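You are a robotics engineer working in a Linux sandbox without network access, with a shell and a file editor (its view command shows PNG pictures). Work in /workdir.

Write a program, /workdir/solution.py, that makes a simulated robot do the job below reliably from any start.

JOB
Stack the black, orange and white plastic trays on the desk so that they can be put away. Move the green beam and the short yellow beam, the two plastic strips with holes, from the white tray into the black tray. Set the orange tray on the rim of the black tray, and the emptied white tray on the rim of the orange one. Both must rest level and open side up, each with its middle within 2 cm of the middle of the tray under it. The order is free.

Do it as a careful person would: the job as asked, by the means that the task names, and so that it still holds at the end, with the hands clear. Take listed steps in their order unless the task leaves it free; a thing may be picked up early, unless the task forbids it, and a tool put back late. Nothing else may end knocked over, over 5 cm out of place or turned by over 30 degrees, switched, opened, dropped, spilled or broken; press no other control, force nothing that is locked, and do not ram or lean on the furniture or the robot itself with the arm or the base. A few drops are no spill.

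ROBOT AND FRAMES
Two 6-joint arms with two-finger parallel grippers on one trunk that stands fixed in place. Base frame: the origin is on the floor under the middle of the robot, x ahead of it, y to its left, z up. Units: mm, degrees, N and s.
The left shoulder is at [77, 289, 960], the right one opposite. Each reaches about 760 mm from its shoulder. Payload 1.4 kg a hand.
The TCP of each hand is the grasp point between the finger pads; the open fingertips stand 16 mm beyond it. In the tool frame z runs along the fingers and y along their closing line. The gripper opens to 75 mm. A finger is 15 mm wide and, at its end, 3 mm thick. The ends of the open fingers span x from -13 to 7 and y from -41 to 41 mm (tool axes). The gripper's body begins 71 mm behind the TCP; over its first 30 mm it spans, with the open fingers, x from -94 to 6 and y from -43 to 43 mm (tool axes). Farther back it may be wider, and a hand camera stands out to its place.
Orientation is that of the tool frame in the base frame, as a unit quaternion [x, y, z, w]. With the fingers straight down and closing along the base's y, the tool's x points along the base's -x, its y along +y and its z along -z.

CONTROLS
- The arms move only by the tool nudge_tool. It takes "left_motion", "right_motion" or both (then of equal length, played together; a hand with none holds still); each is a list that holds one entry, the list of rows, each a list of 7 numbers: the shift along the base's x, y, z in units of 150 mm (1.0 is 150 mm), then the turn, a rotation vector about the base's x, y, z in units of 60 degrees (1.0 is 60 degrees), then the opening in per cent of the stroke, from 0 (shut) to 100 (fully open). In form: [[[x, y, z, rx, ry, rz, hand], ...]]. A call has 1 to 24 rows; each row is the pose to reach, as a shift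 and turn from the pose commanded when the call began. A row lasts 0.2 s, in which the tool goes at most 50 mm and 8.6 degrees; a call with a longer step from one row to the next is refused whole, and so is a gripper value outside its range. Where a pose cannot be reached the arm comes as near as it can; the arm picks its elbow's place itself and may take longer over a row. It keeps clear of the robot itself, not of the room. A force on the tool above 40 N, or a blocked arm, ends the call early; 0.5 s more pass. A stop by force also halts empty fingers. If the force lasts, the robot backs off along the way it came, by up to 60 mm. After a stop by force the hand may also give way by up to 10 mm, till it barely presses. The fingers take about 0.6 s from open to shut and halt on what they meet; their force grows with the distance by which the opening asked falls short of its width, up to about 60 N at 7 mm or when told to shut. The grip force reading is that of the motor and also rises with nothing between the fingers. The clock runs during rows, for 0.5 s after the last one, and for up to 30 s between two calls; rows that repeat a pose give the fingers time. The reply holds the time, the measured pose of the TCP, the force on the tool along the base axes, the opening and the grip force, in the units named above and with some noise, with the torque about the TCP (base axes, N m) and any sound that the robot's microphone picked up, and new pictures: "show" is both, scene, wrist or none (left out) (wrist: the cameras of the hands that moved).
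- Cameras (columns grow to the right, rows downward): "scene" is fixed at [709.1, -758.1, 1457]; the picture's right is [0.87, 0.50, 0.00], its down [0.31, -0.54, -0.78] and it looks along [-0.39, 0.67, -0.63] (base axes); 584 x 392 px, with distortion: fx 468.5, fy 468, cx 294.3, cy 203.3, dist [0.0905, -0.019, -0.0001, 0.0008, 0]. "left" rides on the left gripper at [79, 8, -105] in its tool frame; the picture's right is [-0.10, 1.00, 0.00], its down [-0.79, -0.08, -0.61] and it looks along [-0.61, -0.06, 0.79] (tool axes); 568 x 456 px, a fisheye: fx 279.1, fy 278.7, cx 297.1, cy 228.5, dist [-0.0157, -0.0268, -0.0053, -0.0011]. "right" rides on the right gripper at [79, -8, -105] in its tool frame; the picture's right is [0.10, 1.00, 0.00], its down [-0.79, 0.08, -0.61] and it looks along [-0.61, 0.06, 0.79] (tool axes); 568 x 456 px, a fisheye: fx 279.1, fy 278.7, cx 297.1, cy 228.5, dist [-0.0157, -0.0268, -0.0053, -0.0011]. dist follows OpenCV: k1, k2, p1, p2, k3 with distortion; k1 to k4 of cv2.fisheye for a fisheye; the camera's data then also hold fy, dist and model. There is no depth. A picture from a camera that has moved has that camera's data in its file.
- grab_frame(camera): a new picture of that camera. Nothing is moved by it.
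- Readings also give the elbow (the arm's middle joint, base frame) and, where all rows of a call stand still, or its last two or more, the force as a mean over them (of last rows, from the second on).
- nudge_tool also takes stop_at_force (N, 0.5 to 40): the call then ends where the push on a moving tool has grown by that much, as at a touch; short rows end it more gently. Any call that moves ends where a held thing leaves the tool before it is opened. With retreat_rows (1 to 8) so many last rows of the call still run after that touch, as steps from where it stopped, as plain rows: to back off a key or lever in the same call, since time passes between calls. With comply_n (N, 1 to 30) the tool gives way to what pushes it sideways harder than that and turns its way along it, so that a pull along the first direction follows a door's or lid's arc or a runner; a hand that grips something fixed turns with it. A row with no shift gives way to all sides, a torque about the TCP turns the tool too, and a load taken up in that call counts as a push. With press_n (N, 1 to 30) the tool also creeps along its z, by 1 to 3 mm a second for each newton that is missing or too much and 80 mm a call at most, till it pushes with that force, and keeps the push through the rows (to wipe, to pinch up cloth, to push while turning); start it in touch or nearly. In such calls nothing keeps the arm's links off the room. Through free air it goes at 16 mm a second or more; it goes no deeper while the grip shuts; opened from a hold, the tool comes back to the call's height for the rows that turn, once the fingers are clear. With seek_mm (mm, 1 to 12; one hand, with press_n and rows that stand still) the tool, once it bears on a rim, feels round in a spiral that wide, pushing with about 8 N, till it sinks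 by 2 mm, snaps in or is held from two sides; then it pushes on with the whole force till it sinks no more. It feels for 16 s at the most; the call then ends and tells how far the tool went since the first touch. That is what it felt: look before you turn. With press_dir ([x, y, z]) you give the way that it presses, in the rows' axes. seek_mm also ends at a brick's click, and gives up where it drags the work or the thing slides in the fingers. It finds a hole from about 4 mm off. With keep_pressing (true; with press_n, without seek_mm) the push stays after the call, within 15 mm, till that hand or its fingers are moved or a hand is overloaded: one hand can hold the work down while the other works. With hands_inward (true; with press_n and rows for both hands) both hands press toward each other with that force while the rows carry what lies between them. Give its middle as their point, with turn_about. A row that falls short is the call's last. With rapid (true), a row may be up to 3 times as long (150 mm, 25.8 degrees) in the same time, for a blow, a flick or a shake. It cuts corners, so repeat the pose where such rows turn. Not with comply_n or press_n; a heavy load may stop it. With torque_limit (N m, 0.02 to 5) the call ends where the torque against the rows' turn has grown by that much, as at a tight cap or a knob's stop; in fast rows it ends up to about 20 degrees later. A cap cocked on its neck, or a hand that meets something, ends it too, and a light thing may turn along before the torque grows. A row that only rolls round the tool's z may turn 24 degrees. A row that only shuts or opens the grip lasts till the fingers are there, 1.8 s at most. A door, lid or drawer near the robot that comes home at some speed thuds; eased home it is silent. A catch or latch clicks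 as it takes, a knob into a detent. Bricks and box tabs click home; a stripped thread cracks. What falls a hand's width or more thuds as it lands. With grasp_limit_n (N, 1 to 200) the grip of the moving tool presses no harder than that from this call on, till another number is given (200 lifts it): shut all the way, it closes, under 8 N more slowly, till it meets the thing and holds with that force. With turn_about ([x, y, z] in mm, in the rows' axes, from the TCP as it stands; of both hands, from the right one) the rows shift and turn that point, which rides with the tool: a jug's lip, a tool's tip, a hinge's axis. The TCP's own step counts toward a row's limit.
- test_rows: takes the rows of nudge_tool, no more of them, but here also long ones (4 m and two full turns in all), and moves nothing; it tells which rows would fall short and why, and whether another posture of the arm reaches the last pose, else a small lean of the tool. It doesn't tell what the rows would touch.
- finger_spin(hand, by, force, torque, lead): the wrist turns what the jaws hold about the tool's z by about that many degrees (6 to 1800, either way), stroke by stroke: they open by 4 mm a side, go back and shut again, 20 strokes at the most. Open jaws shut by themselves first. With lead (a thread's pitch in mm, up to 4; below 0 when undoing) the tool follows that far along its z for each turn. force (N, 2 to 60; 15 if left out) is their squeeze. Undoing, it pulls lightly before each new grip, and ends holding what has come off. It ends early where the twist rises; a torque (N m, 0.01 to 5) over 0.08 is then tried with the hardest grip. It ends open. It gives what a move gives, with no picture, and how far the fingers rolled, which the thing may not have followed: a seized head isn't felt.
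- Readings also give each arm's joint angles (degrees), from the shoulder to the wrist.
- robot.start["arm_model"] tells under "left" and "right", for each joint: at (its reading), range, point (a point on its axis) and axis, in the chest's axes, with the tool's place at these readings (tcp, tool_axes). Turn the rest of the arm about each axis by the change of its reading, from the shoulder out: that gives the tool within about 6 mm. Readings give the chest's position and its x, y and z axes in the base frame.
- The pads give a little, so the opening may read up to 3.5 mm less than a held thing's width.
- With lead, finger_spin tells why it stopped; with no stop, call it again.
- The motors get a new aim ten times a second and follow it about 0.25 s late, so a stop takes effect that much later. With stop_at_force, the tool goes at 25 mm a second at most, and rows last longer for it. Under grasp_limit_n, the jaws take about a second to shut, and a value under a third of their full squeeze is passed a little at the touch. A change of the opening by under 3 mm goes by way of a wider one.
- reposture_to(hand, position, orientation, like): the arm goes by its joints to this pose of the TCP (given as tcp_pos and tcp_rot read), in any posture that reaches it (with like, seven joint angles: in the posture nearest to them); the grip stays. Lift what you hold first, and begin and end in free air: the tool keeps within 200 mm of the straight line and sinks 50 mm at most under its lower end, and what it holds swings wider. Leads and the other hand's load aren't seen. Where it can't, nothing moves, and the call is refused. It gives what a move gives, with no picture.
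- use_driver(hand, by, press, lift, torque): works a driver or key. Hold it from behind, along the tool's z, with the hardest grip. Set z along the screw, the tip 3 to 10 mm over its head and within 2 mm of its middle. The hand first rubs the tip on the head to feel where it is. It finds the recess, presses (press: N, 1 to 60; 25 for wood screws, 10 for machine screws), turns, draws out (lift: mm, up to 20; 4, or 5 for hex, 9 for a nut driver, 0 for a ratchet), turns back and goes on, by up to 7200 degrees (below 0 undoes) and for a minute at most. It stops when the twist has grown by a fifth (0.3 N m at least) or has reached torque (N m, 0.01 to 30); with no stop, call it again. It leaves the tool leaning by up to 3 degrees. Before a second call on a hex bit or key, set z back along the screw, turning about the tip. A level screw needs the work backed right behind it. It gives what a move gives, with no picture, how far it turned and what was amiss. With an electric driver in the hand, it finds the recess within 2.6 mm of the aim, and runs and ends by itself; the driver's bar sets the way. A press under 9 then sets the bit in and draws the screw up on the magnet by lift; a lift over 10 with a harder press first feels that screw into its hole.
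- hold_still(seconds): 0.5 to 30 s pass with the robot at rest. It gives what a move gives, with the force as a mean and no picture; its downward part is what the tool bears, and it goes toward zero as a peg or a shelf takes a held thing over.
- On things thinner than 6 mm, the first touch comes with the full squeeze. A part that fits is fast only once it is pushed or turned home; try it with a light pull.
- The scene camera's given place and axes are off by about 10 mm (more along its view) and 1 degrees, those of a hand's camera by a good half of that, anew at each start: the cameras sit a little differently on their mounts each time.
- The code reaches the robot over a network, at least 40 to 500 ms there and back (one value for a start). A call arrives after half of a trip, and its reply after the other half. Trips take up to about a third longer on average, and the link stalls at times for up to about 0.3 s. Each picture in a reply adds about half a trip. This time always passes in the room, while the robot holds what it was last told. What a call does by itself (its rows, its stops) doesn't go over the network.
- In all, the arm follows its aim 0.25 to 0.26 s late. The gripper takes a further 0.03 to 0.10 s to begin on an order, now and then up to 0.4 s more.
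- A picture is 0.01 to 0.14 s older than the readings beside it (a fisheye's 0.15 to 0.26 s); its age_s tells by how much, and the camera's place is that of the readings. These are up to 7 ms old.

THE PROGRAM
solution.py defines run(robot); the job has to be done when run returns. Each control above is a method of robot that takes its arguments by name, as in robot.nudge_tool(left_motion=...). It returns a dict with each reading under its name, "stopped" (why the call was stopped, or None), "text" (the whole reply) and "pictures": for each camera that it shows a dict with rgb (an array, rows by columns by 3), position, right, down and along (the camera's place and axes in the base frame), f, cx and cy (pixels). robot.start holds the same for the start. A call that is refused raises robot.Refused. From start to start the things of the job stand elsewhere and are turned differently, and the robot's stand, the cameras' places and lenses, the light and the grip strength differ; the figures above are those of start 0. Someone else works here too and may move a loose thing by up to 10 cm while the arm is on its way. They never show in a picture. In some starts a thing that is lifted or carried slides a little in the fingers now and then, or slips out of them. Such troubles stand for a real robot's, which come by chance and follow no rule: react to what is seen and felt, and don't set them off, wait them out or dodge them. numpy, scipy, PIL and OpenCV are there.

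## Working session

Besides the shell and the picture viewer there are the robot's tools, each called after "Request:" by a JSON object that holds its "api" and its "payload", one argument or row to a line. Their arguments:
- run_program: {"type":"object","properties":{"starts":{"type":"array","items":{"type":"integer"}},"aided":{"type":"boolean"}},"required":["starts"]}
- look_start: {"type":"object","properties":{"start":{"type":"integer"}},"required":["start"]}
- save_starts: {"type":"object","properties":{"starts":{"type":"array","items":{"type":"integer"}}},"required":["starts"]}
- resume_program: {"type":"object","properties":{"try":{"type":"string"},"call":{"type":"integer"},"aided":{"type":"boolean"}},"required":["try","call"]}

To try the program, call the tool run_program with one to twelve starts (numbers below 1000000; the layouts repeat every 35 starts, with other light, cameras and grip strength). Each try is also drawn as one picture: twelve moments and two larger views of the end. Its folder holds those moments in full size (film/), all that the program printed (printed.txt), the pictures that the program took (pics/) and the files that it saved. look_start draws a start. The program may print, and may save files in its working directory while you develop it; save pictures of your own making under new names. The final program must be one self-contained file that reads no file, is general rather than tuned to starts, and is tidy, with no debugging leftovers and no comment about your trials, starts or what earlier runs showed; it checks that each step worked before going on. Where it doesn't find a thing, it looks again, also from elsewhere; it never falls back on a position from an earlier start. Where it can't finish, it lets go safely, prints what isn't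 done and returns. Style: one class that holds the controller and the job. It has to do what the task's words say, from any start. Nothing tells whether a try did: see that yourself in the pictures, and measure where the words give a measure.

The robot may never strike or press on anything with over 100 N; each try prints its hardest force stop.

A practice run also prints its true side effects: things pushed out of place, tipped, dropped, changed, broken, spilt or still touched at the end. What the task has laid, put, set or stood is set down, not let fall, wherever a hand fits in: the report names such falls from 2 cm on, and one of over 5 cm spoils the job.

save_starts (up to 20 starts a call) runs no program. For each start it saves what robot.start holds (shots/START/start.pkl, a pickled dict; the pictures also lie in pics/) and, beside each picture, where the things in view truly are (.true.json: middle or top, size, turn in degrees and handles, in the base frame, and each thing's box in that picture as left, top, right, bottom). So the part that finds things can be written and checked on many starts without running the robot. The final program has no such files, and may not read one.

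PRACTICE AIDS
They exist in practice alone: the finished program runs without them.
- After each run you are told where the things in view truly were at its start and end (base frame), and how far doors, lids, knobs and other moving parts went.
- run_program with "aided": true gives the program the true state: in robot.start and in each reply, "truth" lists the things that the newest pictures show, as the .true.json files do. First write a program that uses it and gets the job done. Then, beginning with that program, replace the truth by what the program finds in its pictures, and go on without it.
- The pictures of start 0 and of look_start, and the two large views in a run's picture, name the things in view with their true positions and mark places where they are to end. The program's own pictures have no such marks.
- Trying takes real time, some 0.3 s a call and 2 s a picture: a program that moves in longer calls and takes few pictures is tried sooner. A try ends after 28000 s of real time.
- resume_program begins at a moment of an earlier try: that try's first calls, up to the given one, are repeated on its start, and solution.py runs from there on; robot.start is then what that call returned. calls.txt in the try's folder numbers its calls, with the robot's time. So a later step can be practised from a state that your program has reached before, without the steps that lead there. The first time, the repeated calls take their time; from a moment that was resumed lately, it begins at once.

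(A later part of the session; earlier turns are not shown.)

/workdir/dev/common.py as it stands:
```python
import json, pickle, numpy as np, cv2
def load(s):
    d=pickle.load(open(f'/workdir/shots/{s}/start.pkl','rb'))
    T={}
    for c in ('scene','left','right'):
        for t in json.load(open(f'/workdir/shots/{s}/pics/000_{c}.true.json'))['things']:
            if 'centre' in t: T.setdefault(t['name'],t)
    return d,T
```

View /workdir/dev/m0.png

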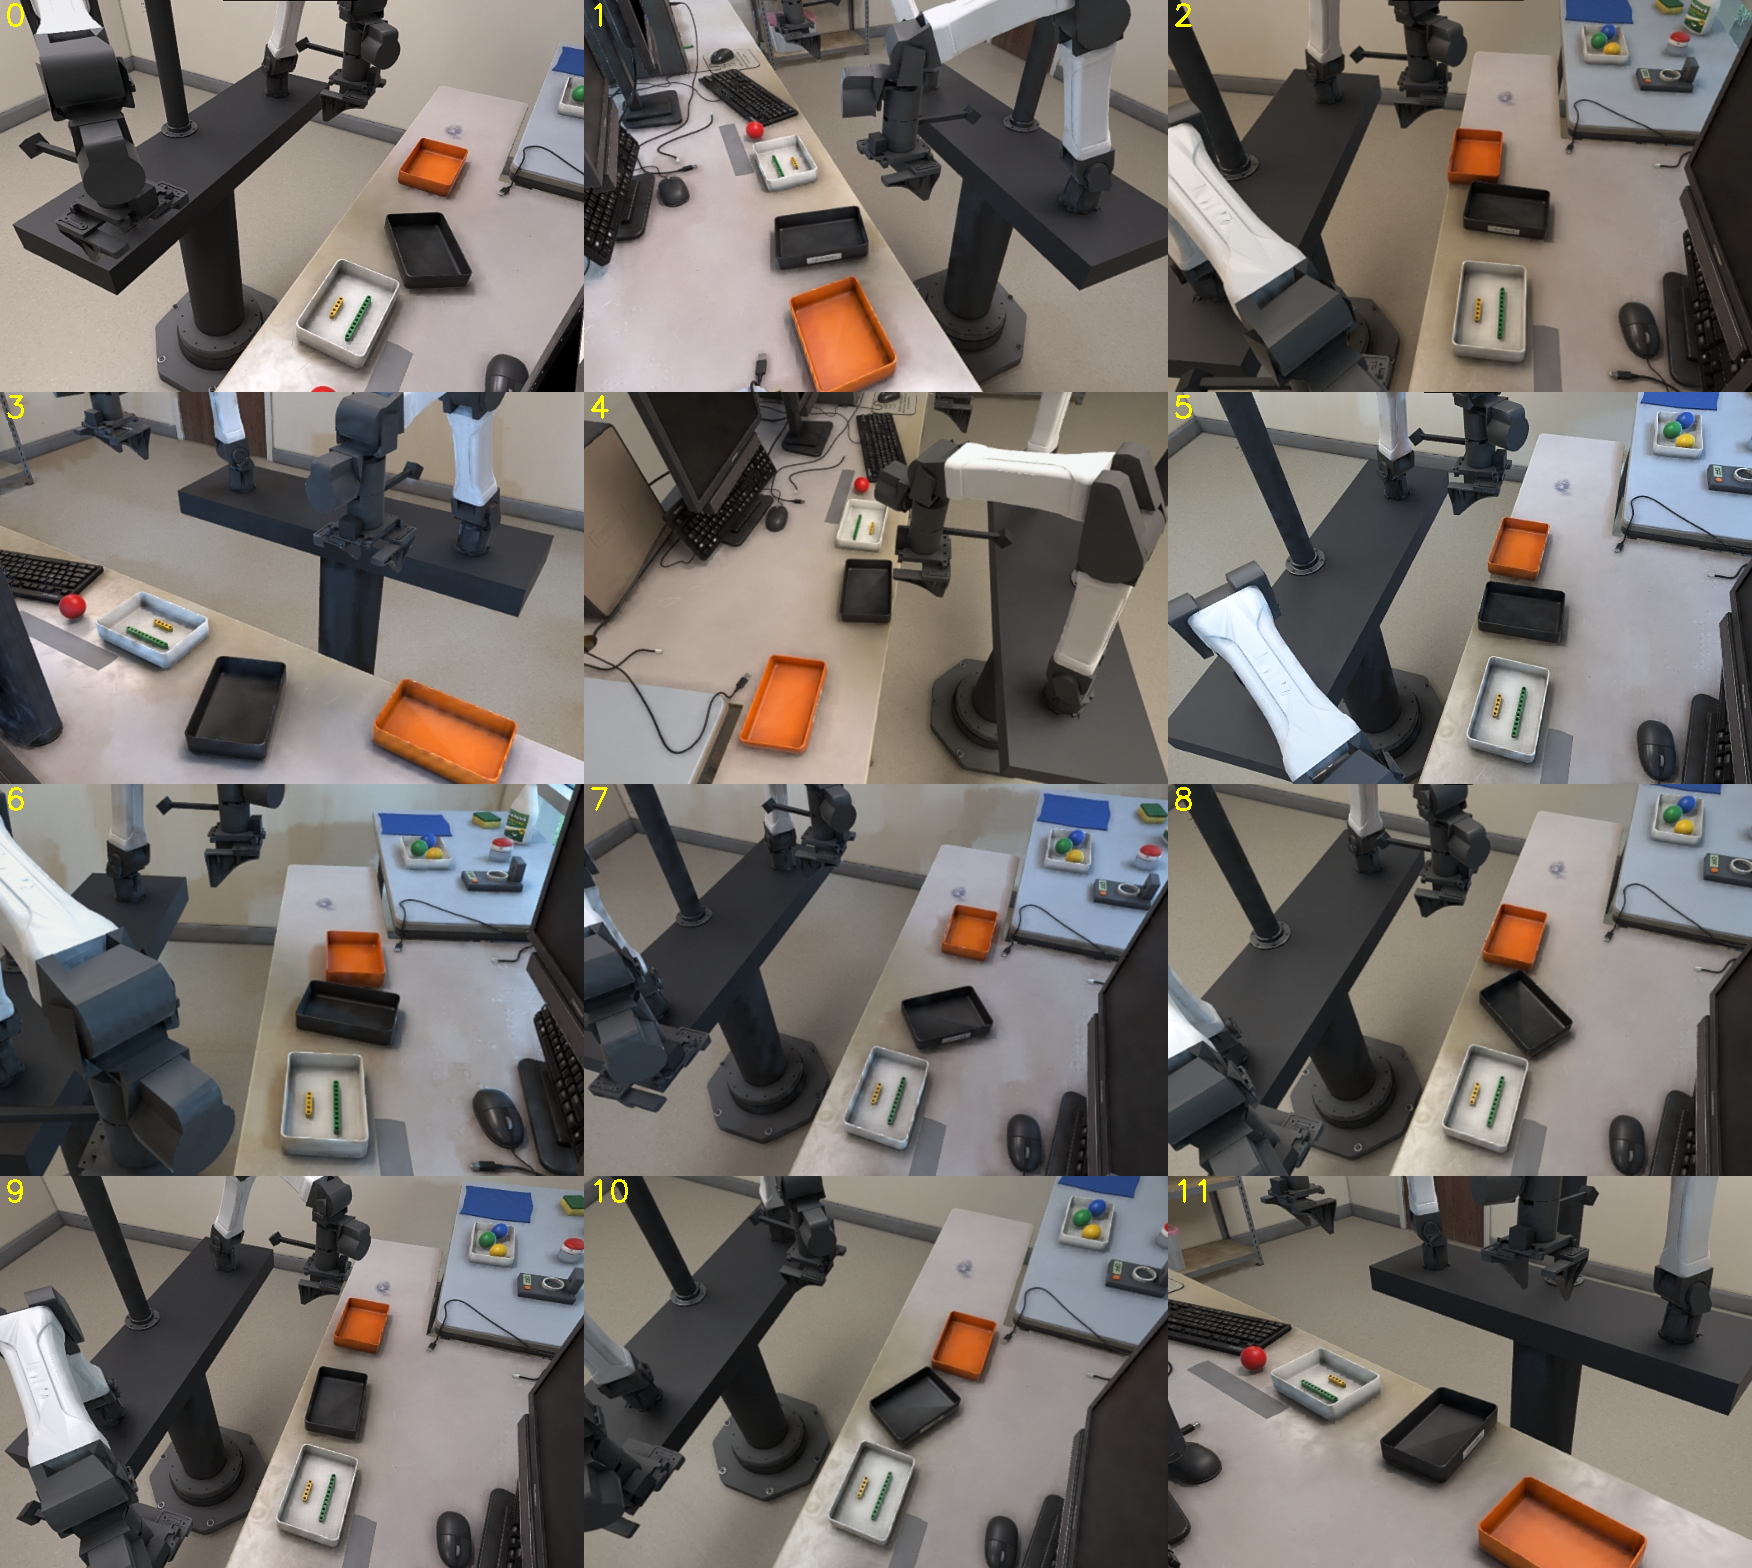

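View /workdir/dev/m1.png

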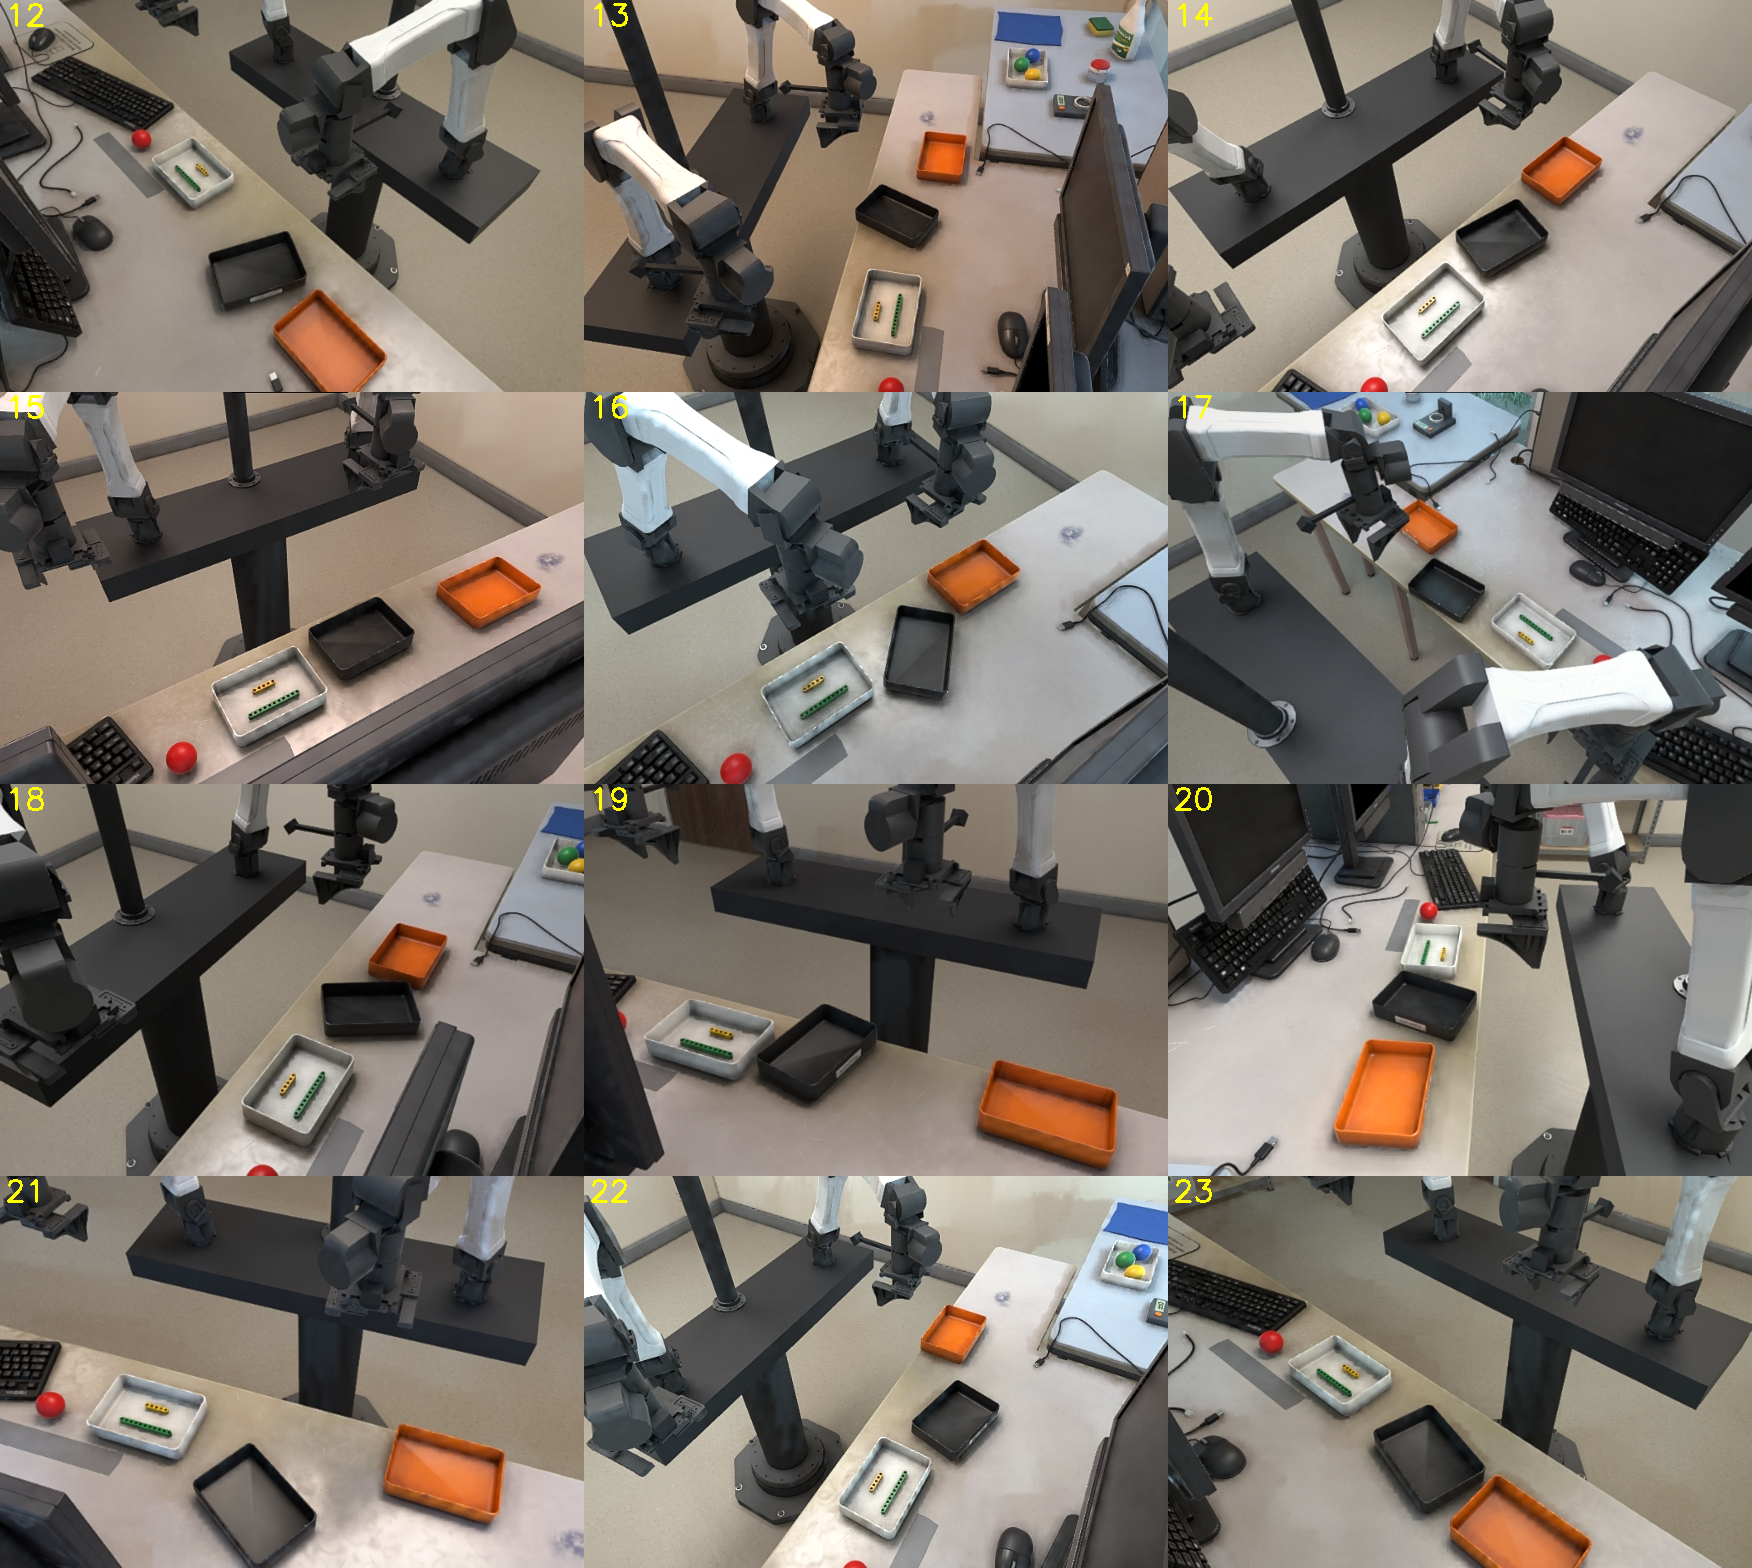

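View /workdir/dev/m2.png

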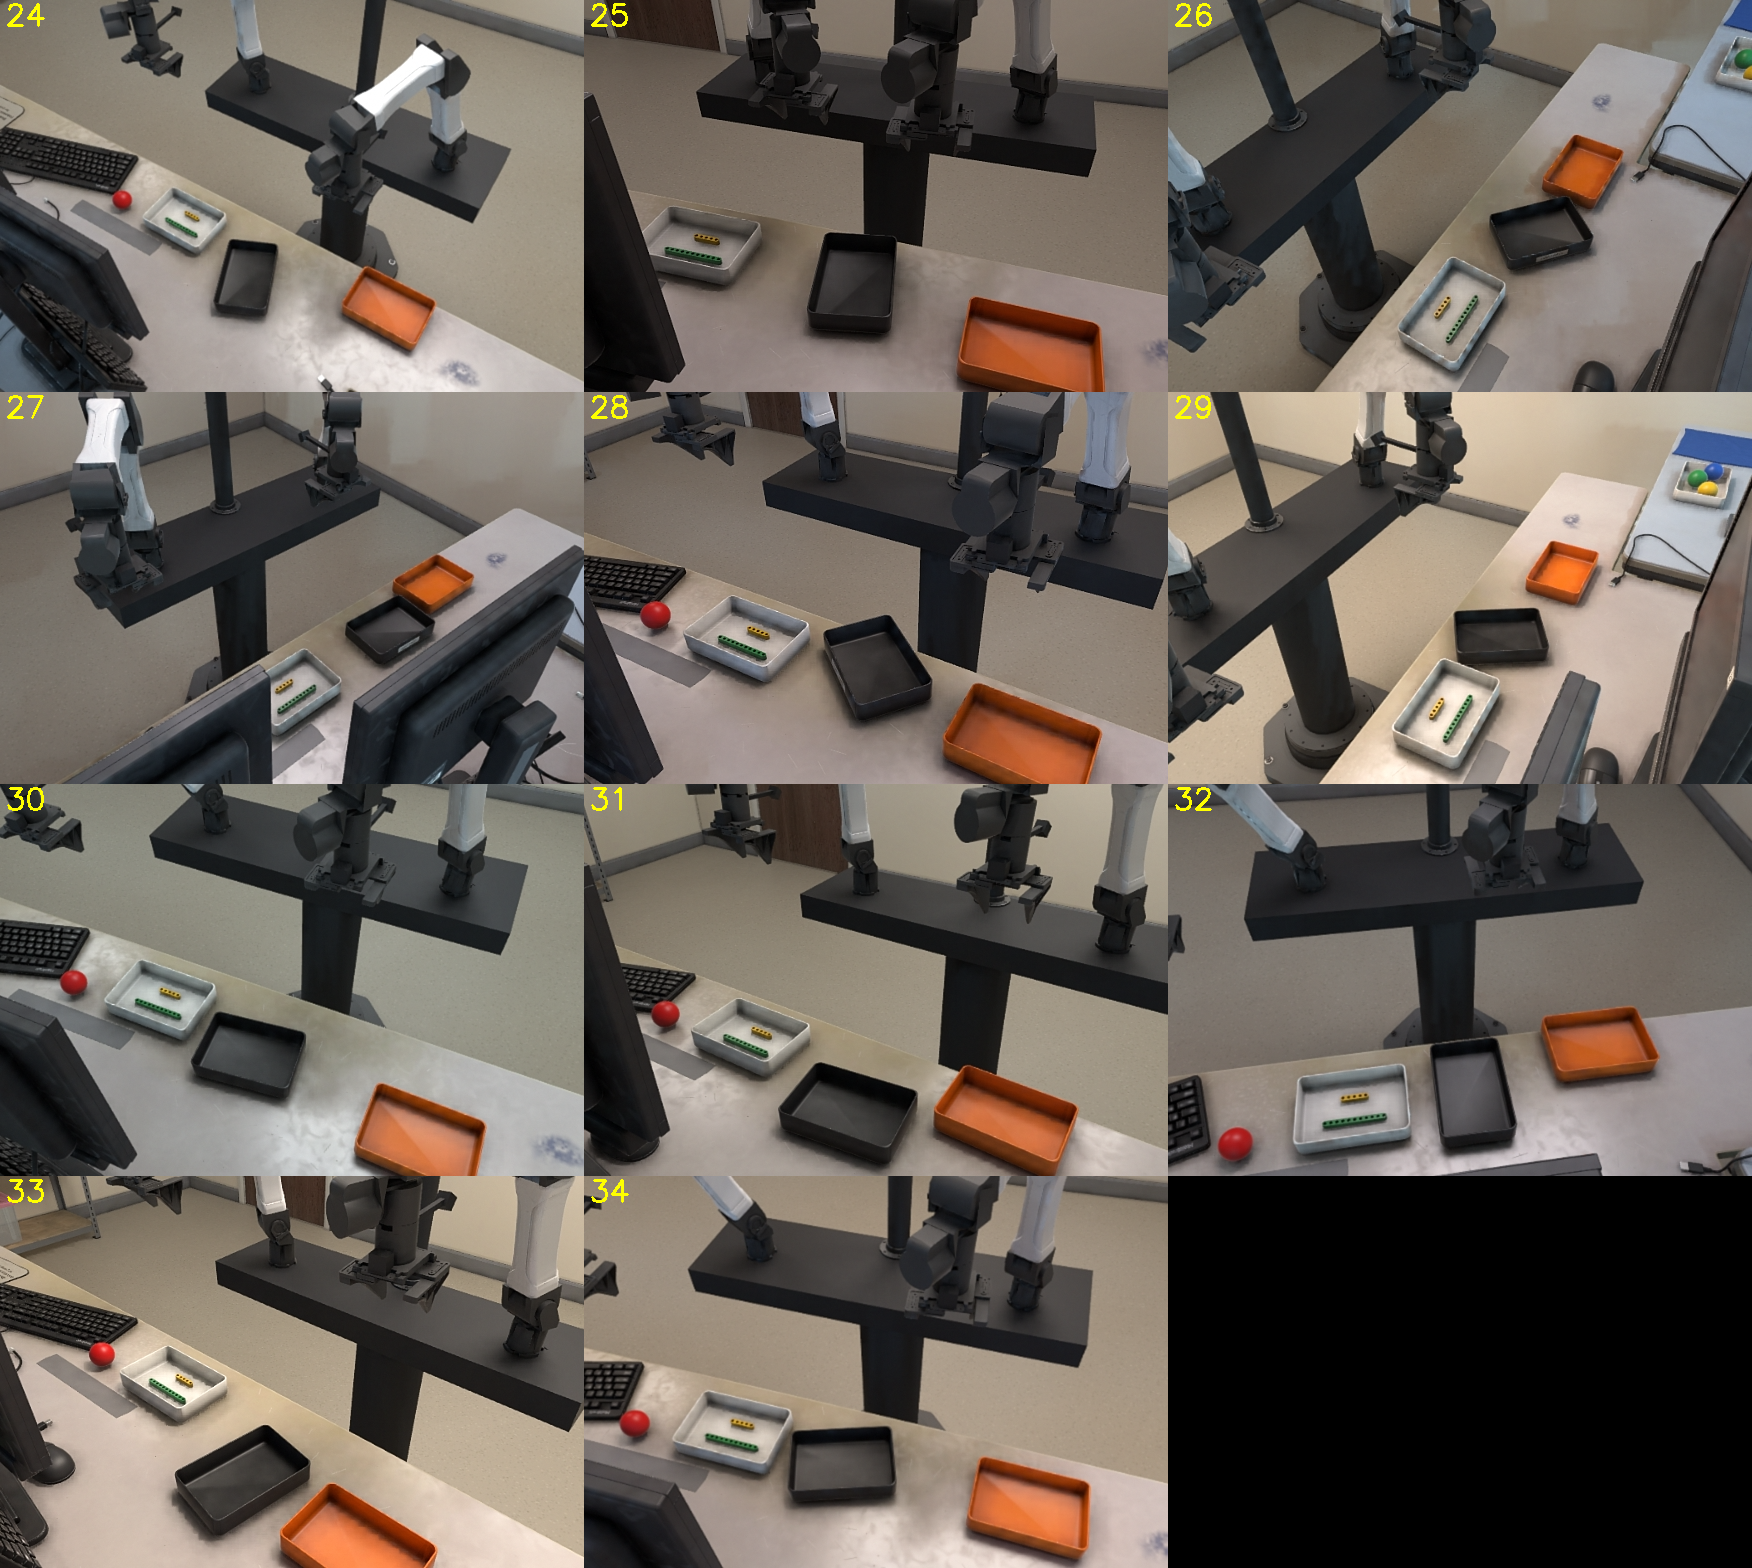

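```bash
cd /workdir; python3 - <<'E'
import sys; sys.path.insert(0,'dev')
from common import *
ims=[]
for s,c in [(0,'left'),(1,'left'),(16,'right'),(25,'right'),(19,'left'),(13,'right')]:
    d,T=load(s)
    im=d['pictures'][c]['rgb'][:,:,::-1].copy()
    p=d['pictures'][c]; print(p['f'],p['fy'],p['cx'],p['cy'],p['dist'])
    cv2.putText(im,str(s)+c,(5,25),0,1,(0,255,255),2)
    ims.append(im)
cv2.imwrite(f'dev/m0.png',np.vstack([np.hstack(ims[i*3:i*3+3]) for i in range(2)]))
from scipy.spatial.transform import Rotation as R
for s in range(6):
    d,T=load(s)
    for c in ('left','right'):
        p=d['pictures'][c]; Rt=R.from_quat(d[c+'_tcp_rot']).as_matrix()
        print(s,c,(Rt.T@(p['position']-d[c+'_tcp_pos'])).round(1),(Rt.T@p['along']).round(3),(Rt.T@p['right']).round(3))
E
```

```text
279.1 278.7 297.1 228.5 [-0.0157 -0.0268 -0.0053 -0.0011]
279.1 278.7 297.1 228.5 [-0.0157 -0.0268 -0.0053 -0.0011]
279.1 278.7 297.1 228.5 [-0.0157 -0.0268 -0.0053 -0.0011]
279.1 278.7 297.1 228.5 [-0.0157 -0.0268 -0.0053 -0.0011]
279.1 278.7 297.1 228.5 [-0.0157 -0.0268 -0.0053 -0.0011]
279.1 278.7 297.1 228.5 [-0.0157 -0.0268 -0.0053 -0.0011]
0 left [  79.     7.9 -105.3] [-0.61  -0.059  0.791] [-0.098  0.995 -0.001]
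0 right [  79.4   -8.1 -105.7] [-0.611  0.061  0.789] [0.099 0.995 0.   ]
1 left [  79.6    7.5 -105. ] [-0.609 -0.061  0.791] [-0.097  0.995  0.002]
1 right [  79.6   -7.7 -105.4] [-0.609  0.057  0.791] [0.098 0.995 0.003]
2 left [  79.1    7.7 -104.7] [-0.61 -0.06  0.79] [-0.098  0.995  0.   ]
2 right [  79.    -7.8 -105.3] [-0.61   0.059  0.79 ] [0.096 0.995 0.001]
3 left [  79.4    7.7 -105.1] [-0.609 -0.058  0.791] [-0.095  0.995 -0.   ]
3 right [  79.5   -7.8 -105. ] [-0.609  0.061  0.791] [ 0.1    0.995 -0.   ]
4 left [  79.1    7.9 -105.4] [-0.608 -0.061  0.792] [-0.098  0.995  0.001]
4 right [  80.    -7.6 -104.7] [-0.609  0.06   0.791] [0.098 0.995 0.   ]
5 left [  79.1    7.9 -105.2] [-0.609 -0.061  0.791] [-0.096  0.995  0.002]
5 right [  79.1   -7.6 -105.3] [-0.609  0.058  0.791] [0.098 0.995 0.002]
```

View /workdir/dev/m0.png

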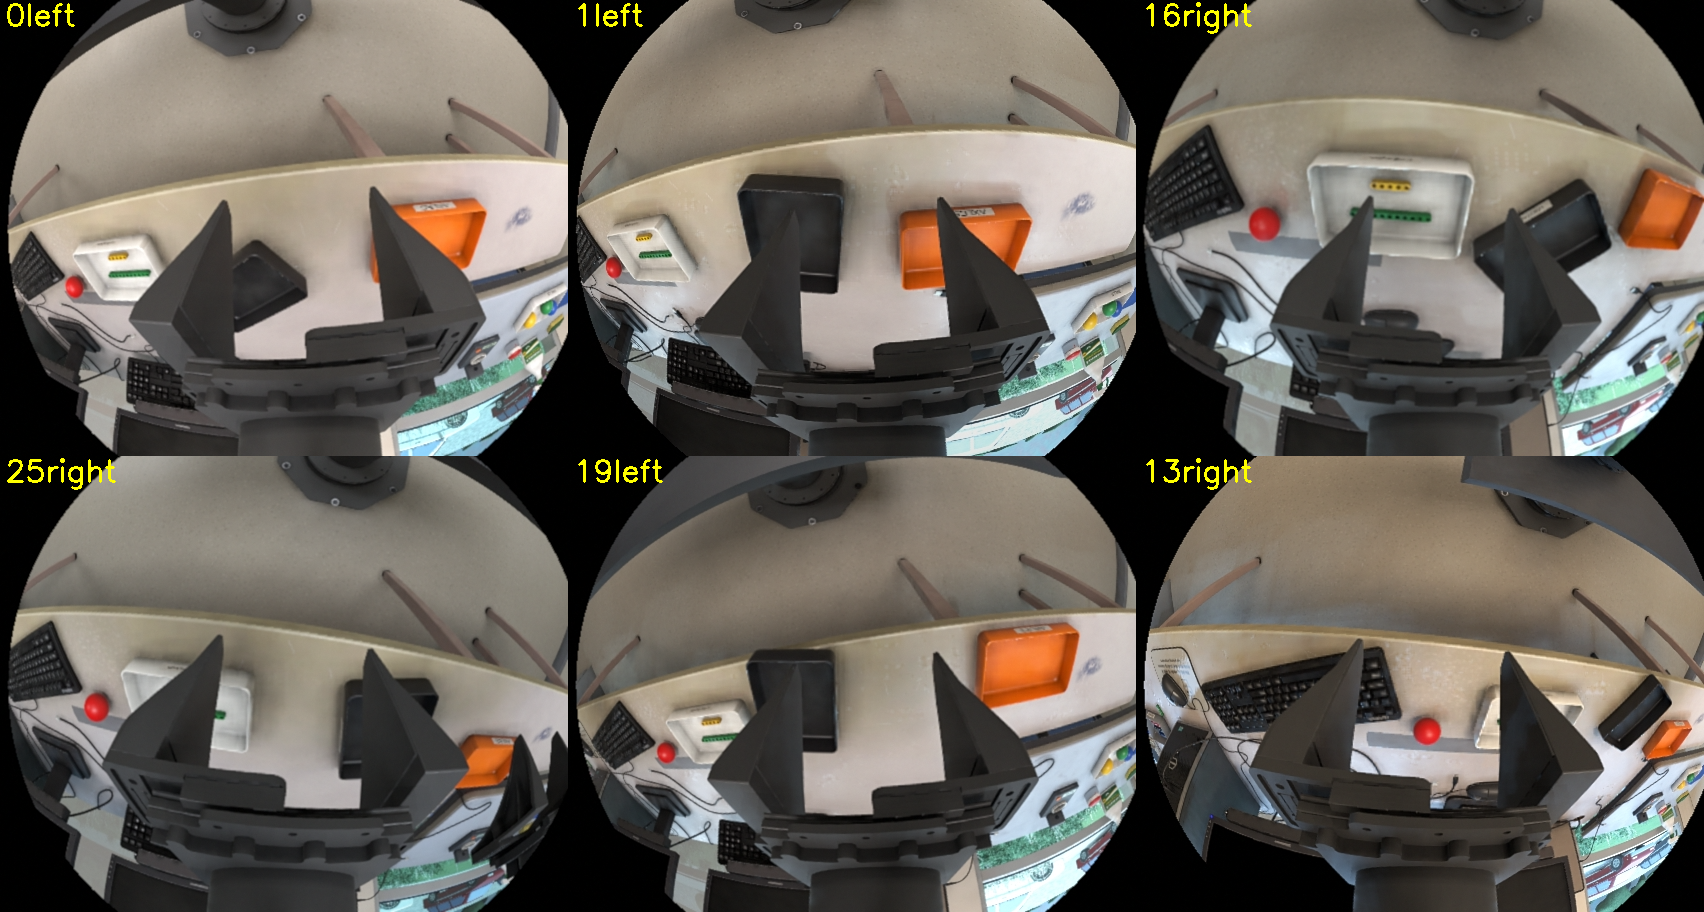

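```bash
cd /workdir; cat > dev/kin.py <<'E'
import numpy as np
from scipy.spatial.transform import Rotation as Rot
def rv(v): return Rot.from_rotvec(v).as_matrix()
def rot(axis,deg):
    a=np.asarray(axis,float); a=a/np.linalg.norm(a); t=np.radians(deg)
    K=np.array([[0,-a[2],a[1]],[a[2],0,-a[0]],[-a[1],a[0],0]])
    return np.eye(3)+np.sin(t)*K+(1-np.cos(t))*K@K
class Arm:
    def __init__(s,m,chest):
        idx=[i for i in range(7) if np.linalg.norm(m['axis'][i])>0]
        s.idx=idx
        s.at=np.array(m['at'])[idx]; s.rng=np.array(m['range'])[idx]
        s.pt=np.array(m['point'])[idx]+chest; s.ax=np.array(m['axis'])[idx]
        s.ax/=np.linalg.norm(s.ax,axis=1)[:,None]
        s.p0=np.array(m['tcp'])+chest; s.R0=np.array(m['tool_axes']).T
    def fk(s,q):
        R=np.eye(3); t=np.zeros(3); P=[];A=[]
        for i in range(6):
            P.append(R@s.pt[i]+t); A.append(R@s.ax[i])
            r=rot(s.ax[i],q[i]-s.at[i])
            t=t+R@(s.pt[i]-r@s.pt[i]); R=R@r
        return R@s.p0+t,R@s.R0,np.array(P),np.array(A)
    def ik(s,p,R,q=None):
        q=(s.at if q is None else q).copy()
        for it in range(60):
            pp,RR,P,A=s.fk(q)
            e=np.r_[p-pp,200*Rot.from_matrix(R@RR.T).as_rotvec()]
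            if np.linalg.norm(e)<0.2: break
            J=np.vstack([np.cross(A,pp-P).T,200*A.T])
            d=np.degrees(np.linalg.solve(J.T@J+25*np.eye(6),J.T@e))
            d*=min(1,20/np.abs(d).max())
            q=np.clip(q+d,s.rng[:,0],s.rng[:,1])
        return q,np.linalg.norm(e)
def down(heading,tilt=0,side=0):
    """heading: direction of the tool's -x; tilt: fingers lean forward"""
    return rot([0,0,1],heading)@rot([0,1,0],-tilt)@rot([1,0,0],side)@np.diag([-1.,1,-1])
E
python3 - <<'E'
import sys; sys.path.insert(0,'dev')
from common import *; from kin import *
np.set_printoptions(precision=1,suppress=True,linewidth=200)
d,T=load(0)
arms={h:Arm(d['arm_model'][h],np.array([0,0,960.])) for h in ('left','right')}
for s in (1,5,16):
    d2,_=load(s)
    for h in arms:
        q=np.array(d2[h+'_joint angles'])[arms[h].idx]
        print(arms[h].fk(q)[0],d2[h+'_tcp_pos'])
a=arms['right']
for z in (760,810,860,920):
  for tilt in (0,10,20,30,40):
    last=None
    for x in range(400,800,5):
        q,e=a.ik(np.array([x,-300,z]),down(0,tilt),None if last is None else last[1])
        if e>1: break
        last=(x,q)
    print(z,tilt,last[0]-60,last[1])
E
```

```text
[369.7 195.7 936.9] [369.8, 195.5, 937.2]
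[ 336.1 -517.8  937.9] [336.3, -517.9, 937.9]
[ 300.1  143.8 1007.7] [300.0, 144.0, 1007.6]
[ 337.  -511.   937.6] [336.9, -511.0, 938.0]
[335.1 201.2 935.7] [335.6, 201.1, 935.9]
[ 370.6 -132.4  937. ] [370.7, -132.1, 936.9]
760 0 490 [ 0.  82.5 19.9 77.6 90.   0. ]
760 10 530 [ 0.  79.2 25.8 65.  90.   0. ]
760 20 575 [ 0.  82.8 19.1 58.  90.   0. ]
760 30 615 [ 0.  81.1 25.1 43.8 90.   0. ]
760 40 655 [ 0.  83.7 23.8 32.5 90.   0. ]
810 0 485 [ 0.  79.9 13.8 86.2 90.   0. ]
810 10 525 [ 0.  76.  20.8 73.1 90.   0. ]
810 20 570 [ 0.  79.9 13.8 66.2 90.   0. ]
810 30 610 [ 0.  75.9 24.2 49.8 90.   0. ]
810 40 650 [ 0.  76.7 26.6 36.6 90.   0. ]
860 0 470 [ 0.  68.3 25.7 86.  90.   0. ]
860 10 515 [ 0.  73.8 13.8 82.3 90.   0. ]
860 20 555 [ 0.  68.6 25.1 66.3 90.   0. ]
860 30 600 [ 0.  70.8 23.2 56.  90.   0. ]
860 40 645 [ 0.  77.4 13.8 48.7 90.   0. ]
920 0 440 [ 0.  55.2 37.3 87.5 90.   0. ]
920 10 490 [ 0.  61.2 24.9 84.  90.   0. ]
920 20 535 [ 0.  62.8 22.5 74.7 90.   0. ]
920 30 580 [ 0.  63.4 23.9 62.7 90.   0. ]
920 40 625 [ 0.  65.1 24.7 50.2 90.   0. ]
```

```bash
cd /workdir; cat > dev/base.py <<'E'
import pickle, time
class X:
    def __init__(s,robot):
        s.r=robot; s.st=dict(robot.start); s.log=[dict(robot.start)]
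        s.cmd={h:s.pose(h) for h in ('left','right')}
        s.grip={h:100 for h in ('left','right')}
    def pose(s,h): return np.array(s.st[h+'_tcp_pos']),Rot.from_quat(s.st[h+'_tcp_rot']).as_matrix()
    def take(s,r,tag=''):
        s.st.update(r); r=dict(r); r['tag']=tag; r['cmd']=dict(s.cmd); s.log.append(r); return r
    def move(s,h,p=None,R=None,grip=None,step=30,rest=0,tag='',**kw):
        p0,R0=s.cmd[h]; p=p0 if p is None else np.array(p,float); R=R0 if R is None else R
        if grip is not None: s.grip[h]=grip
        w=Rot.from_matrix(R@R0.T).as_rotvec(degrees=True)
        n=int(max(1,np.ceil(np.linalg.norm(p-p0)/step),np.ceil(np.linalg.norm(w)/7)))
        rows=[[*((p-p0)*k/n/150),*(w*k/n/60),s.grip[h]] for k in range(1,n+1)]
        rows+=[rows[-1]]*rest
        r=s.r.nudge_tool(**{h+'_motion':[[[float(v) for v in row] for row in rows]]},**kw)
        s.cmd[h]=(p,R); r=s.take(r,tag)
        pp,RR=s.pose(h)
        print(tag,'t',r['time_s'],'cmd',p.round(1),'err',(pp-p).round(1),Rot.from_matrix(RR@R.T).as_rotvec(degrees=True).round(1),'F',r[h+'_contact_force'],'w',r[h+'_grip_width'],r[h+'_gripper_force'],r['stopped'])
        return r
    def snap(s,c,tag=''):
        return s.take(s.r.grab_frame(camera=c),tag)
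    def save(s): pickle.dump(s.log,open('log.pkl','wb'))
    def truth(s,n):
        for r in s.log[::-1]:
            for t in r.get('truth',[]) if isinstance(r.get('truth',[]),list) else []:
                if t['name']==n and 'centre' in t: return t
E
cat > dev/e1.py <<'E'
def run(robot):
    x=X(robot)
    print(type(robot.start.get('truth')), str(robot.start.get('truth'))[:600])
    try:
        r=x.move('right',[420,-230,900],down(0,10),tag='look0',rest=2)
        print(r['text']); print(r.keys())
        r=x.snap('right','s0'); print(r['text']); print(r.keys(), r['pictures'].keys())
        print(robot.test_rows(right_motion=[[[2,0,-0.5,0,0,0,100]]]))
        x.move('right',[500,-230,880],down(0,10),grip=45,tag='look1',rest=2); x.snap('right','s1')
        x.move('right',[505,-230,850],down(90,0),tag='look2',rest=2); x.snap('right','s2')
        x.move('right',[505,-230,800],down(90,0),tag='look3',rest=2); x.snap('right','s3'); x.snap('scene','s3')
        for k in range(4): x.move('right',[505,-230,800-2*(k+1)],tag='dz')
        for k in range(4): x.move('right',[505+2*(k+1),-230,792],tag='dx')
        for k in range(6): x.move('right',[513-2*(k+1),-230,792],tag='dx')
        for k in range(4): x.move('right',[501,-230+2*(k+1),792],tag='dy')
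        for k in range(6): x.move('right',[501,-222,792+2*(k+1)],tag='dz')
        x.move('right',[505,-230,850],tag='up')
        x.move('right',[505,-230,850],down(0,0),tag='up'); x.snap('right','s4')
        x.move('right',[505,-230,850],down(-70,0),tag='up'); x.snap('right','s5')
        x.move('right',[500,-295,850],down(0,30),tag='tilt'); x.snap('right','s6')
        x.move('right',[500,-295,805],down(0,30),tag='tilt'); x.snap('right','s7'); x.snap('scene','s7')
        x.move('right',[500,-295,880],down(0,20),tag='tilt',grip=0,rest=3); x.snap('right','s8')
        x.move('right',[540,-60,880],down(20,25),tag='black'); x.snap('right','s9')
        x.move('left',[480,300,880],down(0,15),tag='orange',grip=45); x.snap('left','s10')
        x.move('left',[520,216,820],down(0,25),tag='orange'); x.snap('left','s11')
    finally: x.save()
E
cat dev/kin.py dev/base.py dev/e1.py > solution.py
```

```text
(no output)
```

Request:
{"api": "run_program", "payload": {
  "starts": [0],
  "aided": true
}}

```text
start 0: the program ran to its end; ended at 55 s after 52 calls; force stops 0; side effects: none; picture: runs/003_start0/film.png
truly, at the start (base frame, mm): eleven-hole beam middle [550.0, -230.0, 749.0], turned -90.0 degrees; lost parts tray top [603.0, -3.0, 743.0], turned 124.0 degrees; five-hole beam middle [505.0, -230.0, 749.0], turned -90.0 degrees; axles tray middle [530.0, 311.0, 760.0], turned -90.0 degrees; lost parts tray middle [603.0, -3.0, 760.0], turned 124.0 degrees; long beams tray middle [530.0, -230.0, 760.0], turned -90.0 degrees; main keyboard first control key middle [437.0, -519.0, 757.0], slid to -0.0 (shut 0.0, open 4.0); main keyboard first system key middle [443.0, -542.0, 757.0], slid to -0.0 (shut 0.0, open 4.0); main keyboard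 first shift key middle [458.0, -523.0, 757.0], slid to -0.0 (shut 0.0, open 4.0); main keyboard first alt key middle [450.0, -565.0, 757.0], slid to -0.0 (shut 0.0, open 4.0); main keyboard caps lock key middle [475.0, -513.0, 757.0], slid to -0.0 (shut 0.0, open 4.0); main keyboard letter z key middle [466.0, -553.0, 757.0], slid to -0.0 (shut 0.0, open 4.0); main keyboard letter a key middle [482.0, -539.0, 757.0], slid to -0.0 (shut 0.0, open 4.0); main keyboard letter x key middle [472.0, -571.0, 757.0], slid to -0.0 (shut 0.0, open 4.0); main keyboard tab key middle [492.0, -506.0, 757.0], slid to -0.0 (shut 0.0, open 4.0); main keyboard letter s key middle [487.0, -557.0, 757.0], slid to -0.0 (shut 0.0, open 4.0)
truly, at the end (base frame, mm): eleven-hole beam middle [550.0, -230.0, 749.0], turned -90.0 degrees; lost parts tray top [603.0, -3.0, 743.0], turned 124.0 degrees; five-hole beam middle [505.0, -230.0, 749.0], turned -90.0 degrees; axles tray middle [478.0, 283.0, 760.0], turned -93.0 degrees; lost parts tray middle [603.0, -3.0, 760.0], turned 124.0 degrees; long beams tray middle [530.0, -230.0, 760.0], turned -90.0 degrees; link lead second plug middle [710.0, 314.0, 744.0], turned 163.0 degrees; spare mouse middle [807.0, -232.0, 758.0], turned -174.0 degrees; spare mouse second button middle [796.0, -260.0, 764.0], slid to -0.0 (shut 0.0, open 1.0); spare mouse wheel middle [810.0, -260.0, 764.0], turned to -0.0 degrees (shut 0.0, open 360.0); spare mouse main button middle [825.0, -257.0, 764.0], slid to -0.0 (shut 0.0, open 1.0); programming lead square plug middle [767.0, -325.0, 745.0], turned 93.0 degrees; red ball middle [570.0, -418.0, 766.0], turned -90.0 degrees; spare keyboard space key middle [911.0, -133.0, 794.0], slid to -0.0 (shut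 0.0, open 4.0); spare keyboard letter v key middle [920.0, -115.0, 811.0], slid to -0.0 (shut 0.0, open 4.0); spare keyboard letter c key middle [923.0, -96.0, 811.0], slid to -0.0 (shut 0.0, open 4.0)
truly, parts that move: main keyboard first control key slides from 0 (shut) to 4 (open) mm: -0 at the start, -0 to -0 on the way, -0 at the end; main keyboard first system key slides from 0 (shut) to 4 (open) mm: -0 at the start, -0 to -0 on the way, -0 at the end; main keyboard first shift key slides from 0 (shut) to 4 (open) mm: -0 at the start, -0 to -0 on the way, -0 at the end; main keyboard first alt key slides from 0 (shut) to 4 (open) mm: -0 at the start, -0 to -0 on the way, -0 at the end; main keyboard caps lock key slides from 0 (shut) to 4 (open) mm: -0 at the start, -0 to -0 on the way, -0 at the end; main keyboard letter z key slides from 0 (shut) to 4 (open) mm: -0 at the start, -0 to -0 on the way, -0 at the end; main keyboard letter a key slides from 0 (shut) to 4 (open) mm: -0 at the start, -0 to -0 on the way, -0 at the end; main keyboard letter x key slides from 0 (shut) to 4 (open) mm: -0 at the start, -0 to -0 on the way, -0 at the end
 2.7] [ 0.4 -0.6 -0.2] F [1.2, 1.0, 0.9] w 34.1 0.1 None
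dx t 21.6 cmd [ 507. -230.  792.] err [ 0.6  0.6 -0.9] [ 0.2 -0.  -0.2] F [2.4, -0.4, 0.3] w 34.1 0.0 None
dx t 22.4 cmd [ 505. -230.  792.] err [-1.3 -0.2 -4.6] [ 0.1  0.6 -0.2] F [5.4, 1.9, -0.9] w 34.1 0.0 None
dx t 23.3 cmd [ 503. -230.  792.] err [-1.7 -0.9 -6. ] [ 0.   0.8 -0.2] F [5.3, 1.7, -1.6] w 34.1 0.1 None
dx t 24.2 cmd [ 501. -230.  792.] err [-1.5 -1.5 -6.1] [ 0.   0.8 -0.2] F [7.5, 2.8, -1.4] w 34.1 0.0 None
dy t 25.1 cmd [ 501. -228.  792.] err [-1.7 -2.8 -6.1] [ 0.   0.8 -0.1] F [5.4, 0.2, -1.3] w 34.1 0.1 None
dy t 26.0 cmd [ 501. -226.  792.] err [-2.1 -3.1 -6.1] [0.  0.8 0.2] F [2.8, -1.2, -1.1] w 34.1 0.1 None
dy t 26.9 cmd [ 501. -224.  792.] err [-2.5 -3.3 -6.2] [0.  0.8 0.2] F [1.1, 0.8, -0.9] w 34.1 0.0 None
dy t 27.8 cmd [ 501. -222.  792.] err [-2.9 -2.6 -6. ] [0.  0.8 0.3] F [-1.4, -1.3, -0.3] w 34.1 0.0 None
dz t 28.6 cmd [ 501. -222.  794.] err [-3.4 -2.7 -7.5] [0.1 0.9 0.3] F [-0.5, -0.6, -1.0] w 34.1 0.0 None
dz t 29.5 cmd [ 501. -222.  796.] err [-3.6 -3.1 -8.4] [0.  1.  0.3] F [0.7, 0.0, -2.7] w 34.1 0.1 None
dz t 30.4 cmd [ 501. -222.  798.] err [-2.8 -2.8 -8.3] [0.  1.  0.3] F [-0.4, 0.9, -1.6] w 34.1 0.0 None
dz t 31.3 cmd [ 501. -222.  800.] err [-3.1 -2.6 -8.9] [0.  1.  0.3] F [1.2, 0.2, -2.7] w 34.1 0.1 None
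dz t 32.2 cmd [ 501. -222.  802.] err [-3.6 -2.8 -9.3] [-0.2  1.1  0.2] F [0.6, -0.9, -2.3] w 34.1 0.0 None
dz t 33.1 cmd [ 501. -222.  804.] err [-3.3 -2.7 -9.4] [0.1 0.9 0.3] F [3.0, 0.8, -3.3] w 34.1 0.0 None
up t 34.2 cmd [ 505. -230.  850.] err [-4.1  0.6 -8.4] [0. 1. 0.] F [-5.5, -0.6, -2.3] w 34.1 0.0 None
up t 37.7 cmd [ 505. -230.  850.] err [0.6 1.9 4.2] [ 0.2 -0.5  0.6] F [-8.5, -0.5, -0.3] w 34.1 0.0 None
up t 40.7 cmd [ 505. -230.  850.] err [-1.8  1.3 -5.5] [-0.   0.6  0.4] F [9.9, 0.3, 0.7] w 34.1 0.1 None
tilt t 44.0 cmd [ 500. -295.  850.] err [ 0.2  0.6 -3.4] [-0.5  0.7 -0.3] F [5.6, 1.0, 0.1] w 34.1 0.1 None
tilt t 45.3 cmd [ 500. -295.  805.] err [ 4.7 -0.9  5.6] [-0.2 -0.7 -0.1] F [2.7, 0.1, 2.0] w 34.1 0.2 None
tilt t 47.8 cmd [ 500. -295.  880.] err [-3.1 -1.3 -3.5] [-0.2  0.4  0.1] F [-2.6, -0.2, -2.3] w 0.1 46.0 None
black t 50.4 cmd [540. -60. 880.] err [ 0.3 -2.8  5. ] [ 0.3 -0.4  0.3] F [-5.4, -2.8, -1.3] w 0.1 45.8 None
orange t 53.1 cmd [480. 300. 880.] err [-3.   0.6  2.6] [0.4 0.1 0.3] F [-7.6, 0.3, -1.1] w 34.1 0.2 None
orange t 54.8 cmd [520. 216. 820.] err [2.7 2.  6.7] [-0.2 -0.7 -0.3] F [0.6, -0.3, 2.6] w 34.1 0.1 None
```

```bash
cd /workdir; ls runs/003_start0 runs/003_start0/pics | head -60; head -c 4500 runs/003_start0/printed.txt | cut -c1-400; cat > dev/mont.py <<'E'
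import sys,cv2,glob,numpy as np
def mont(ims,out,cols=3,size=(568,456)):
    ims=[cv2.resize(i,size) if i.shape[1::-1]!=size else i for i in ims]
    while len(ims)%cols: ims.append(ims[0]*0)
    cv2.imwrite(out,np.vstack([np.hstack(ims[i:i+cols]) for i in range(0,len(ims),cols)]))
if __name__=='__main__':
    ims=[]
    for f in sys.argv[1:]:
        im=cv2.imread(f); cv2.putText(im,f.split('/')[-1][:-4],(5,20),0,0.7,(0,255,255),2); ims.append(im)
    mont(ims,'/workdir/dev/m0.png',3 if len(ims)!=4 else 2)
E
python3 dev/mont.py $(ls runs/003_start0/pics/*.png | grep -v 000_ | head -15)
```

```text
runs/003_start0:
calls.txt
film
film.png
log.pkl
pics
printed.txt
solution.py

runs/003_start0/pics:
000_left.json
000_left.png
000_right.json
000_right.png
000_scene.json
000_scene.png
002_right.json
002_right.png
006_right.json
006_right.png
008_right.json
008_right.png
011_right.json
011_right.png
012_scene.json
012_scene.png
043_right.json
043_right.png
046_right.json
046_right.png
048_right.json
048_right.png
050_right.json
050_right.png
051_scene.json
051_scene.png
053_right.json
053_right.png
055_right.json
055_right.png
058_left.json
058_left.png
060_left.json
060_left.png
<class 'list'> [{'name': 'eleven-hole beam', 'centre': [550.0, -230.0, 749.0], 'size': [109.0, 10.0, 10.0], 'yaw': -90.0, 'tilt': 0, 'foot_top_z': [744.0, 754.0]}, {'name': 'lost parts tray', 'top': [603.0, -3.0, 743.0], 'size': [178.0, 118.0], 'yaw': 124.0}, {'name': 'five-hole beam', 'centre': [505.0, -230.0, 749.0], 'size': [49.0, 10.0, 10.0], 'yaw': -90.0, 'tilt': 0, 'foot_top_z': [744.0, 754.
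look0 t 3.3 cmd [ 420. -230.  900.] err [-4.4 -2.4  0. ] [0.4 0.4 0.2] F [-2.7, -1.2, -0.7] w 74.9 0.1 None
time_s: 3.3
left_tcp_pos: [318.0, 108.2, 965.8]
left_tcp_rot: [-0.001, 1.0, 0.0, 0.004]
left_contact_force: [0.4, 0.0, -0.5]
left_mean force: [0.15, 0.01, -0.1]
left_ft_torque: [0.01, -0.03, 0.01]
left_grip_width: 74.9
left_gripper_force: 0.1
left_joint angles: [32.5, 18.6, 0.0, 86.1, 75.0, 90.3, 32.6]
left_elbow: [146.5, 244.3, 1209.7]
right_tcp_pos: [415.6, -232.4, 900.0]
right_tcp_rot: [-0.001, 0.996, 0.004, 0.084]
right_contact_force: [-2.7, -1.2, -0.7]
right_mean force: [-5.35, -1.86, -0.76]
right_ft_torque: [0.02, 0.05, 0.09]
right_grip_width: 74.9
right_gripper_force: 0.1
right_joint angles: [10.2, 22.3, 0.0, 95.3, 52.9, 91.3, 9.9]
right_elbow: [180.0, -280.0, 1205.6]
right joints allow a turn about the tool's z of: [110.0, -130.0]
chest position: [0.3, 0.1, 960.0]
chest axes: [[1.0, 0.0, 0.0], [0.0, 1.0, 0.0], [0.0, 0.0, 1.0]]
dict_keys(['stopped', 'text', 'time_s', 'left_tcp_pos', 'left_tcp_rot', 'left_contact_force', 'left_mean force', 'left_ft_torque', 'left_grip_width', 'left_gripper_force', 'left_joint angles', 'left_elbow', 'right_tcp_pos', 'right_tcp_rot', 'right_contact_force', 'right_mean force', 'right_ft_torque', 'right_grip_width', 'right_gripper_force', 'right_joint angles', 'right_elbow', "right joints all
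taken
dict_keys(['stopped', 'text', 'taken', 'truth', 'pictures', 'tag', 'cmd']) dict_keys(['right'])
{'stopped': None, 'text': "right hand would fall short: row 1 (row 1: the arm can't take that pose from this posture; short by 154.0 mm and 0.0 degrees; no clear posture reaches the last pose from here)", 'right hand would fall short': "row 1 (row 1: the arm can't take that pose from this posture; short by 154.0 mm and 0.0 degrees; no clear posture reaches the last pose from here)", 'truth': [{'na
```

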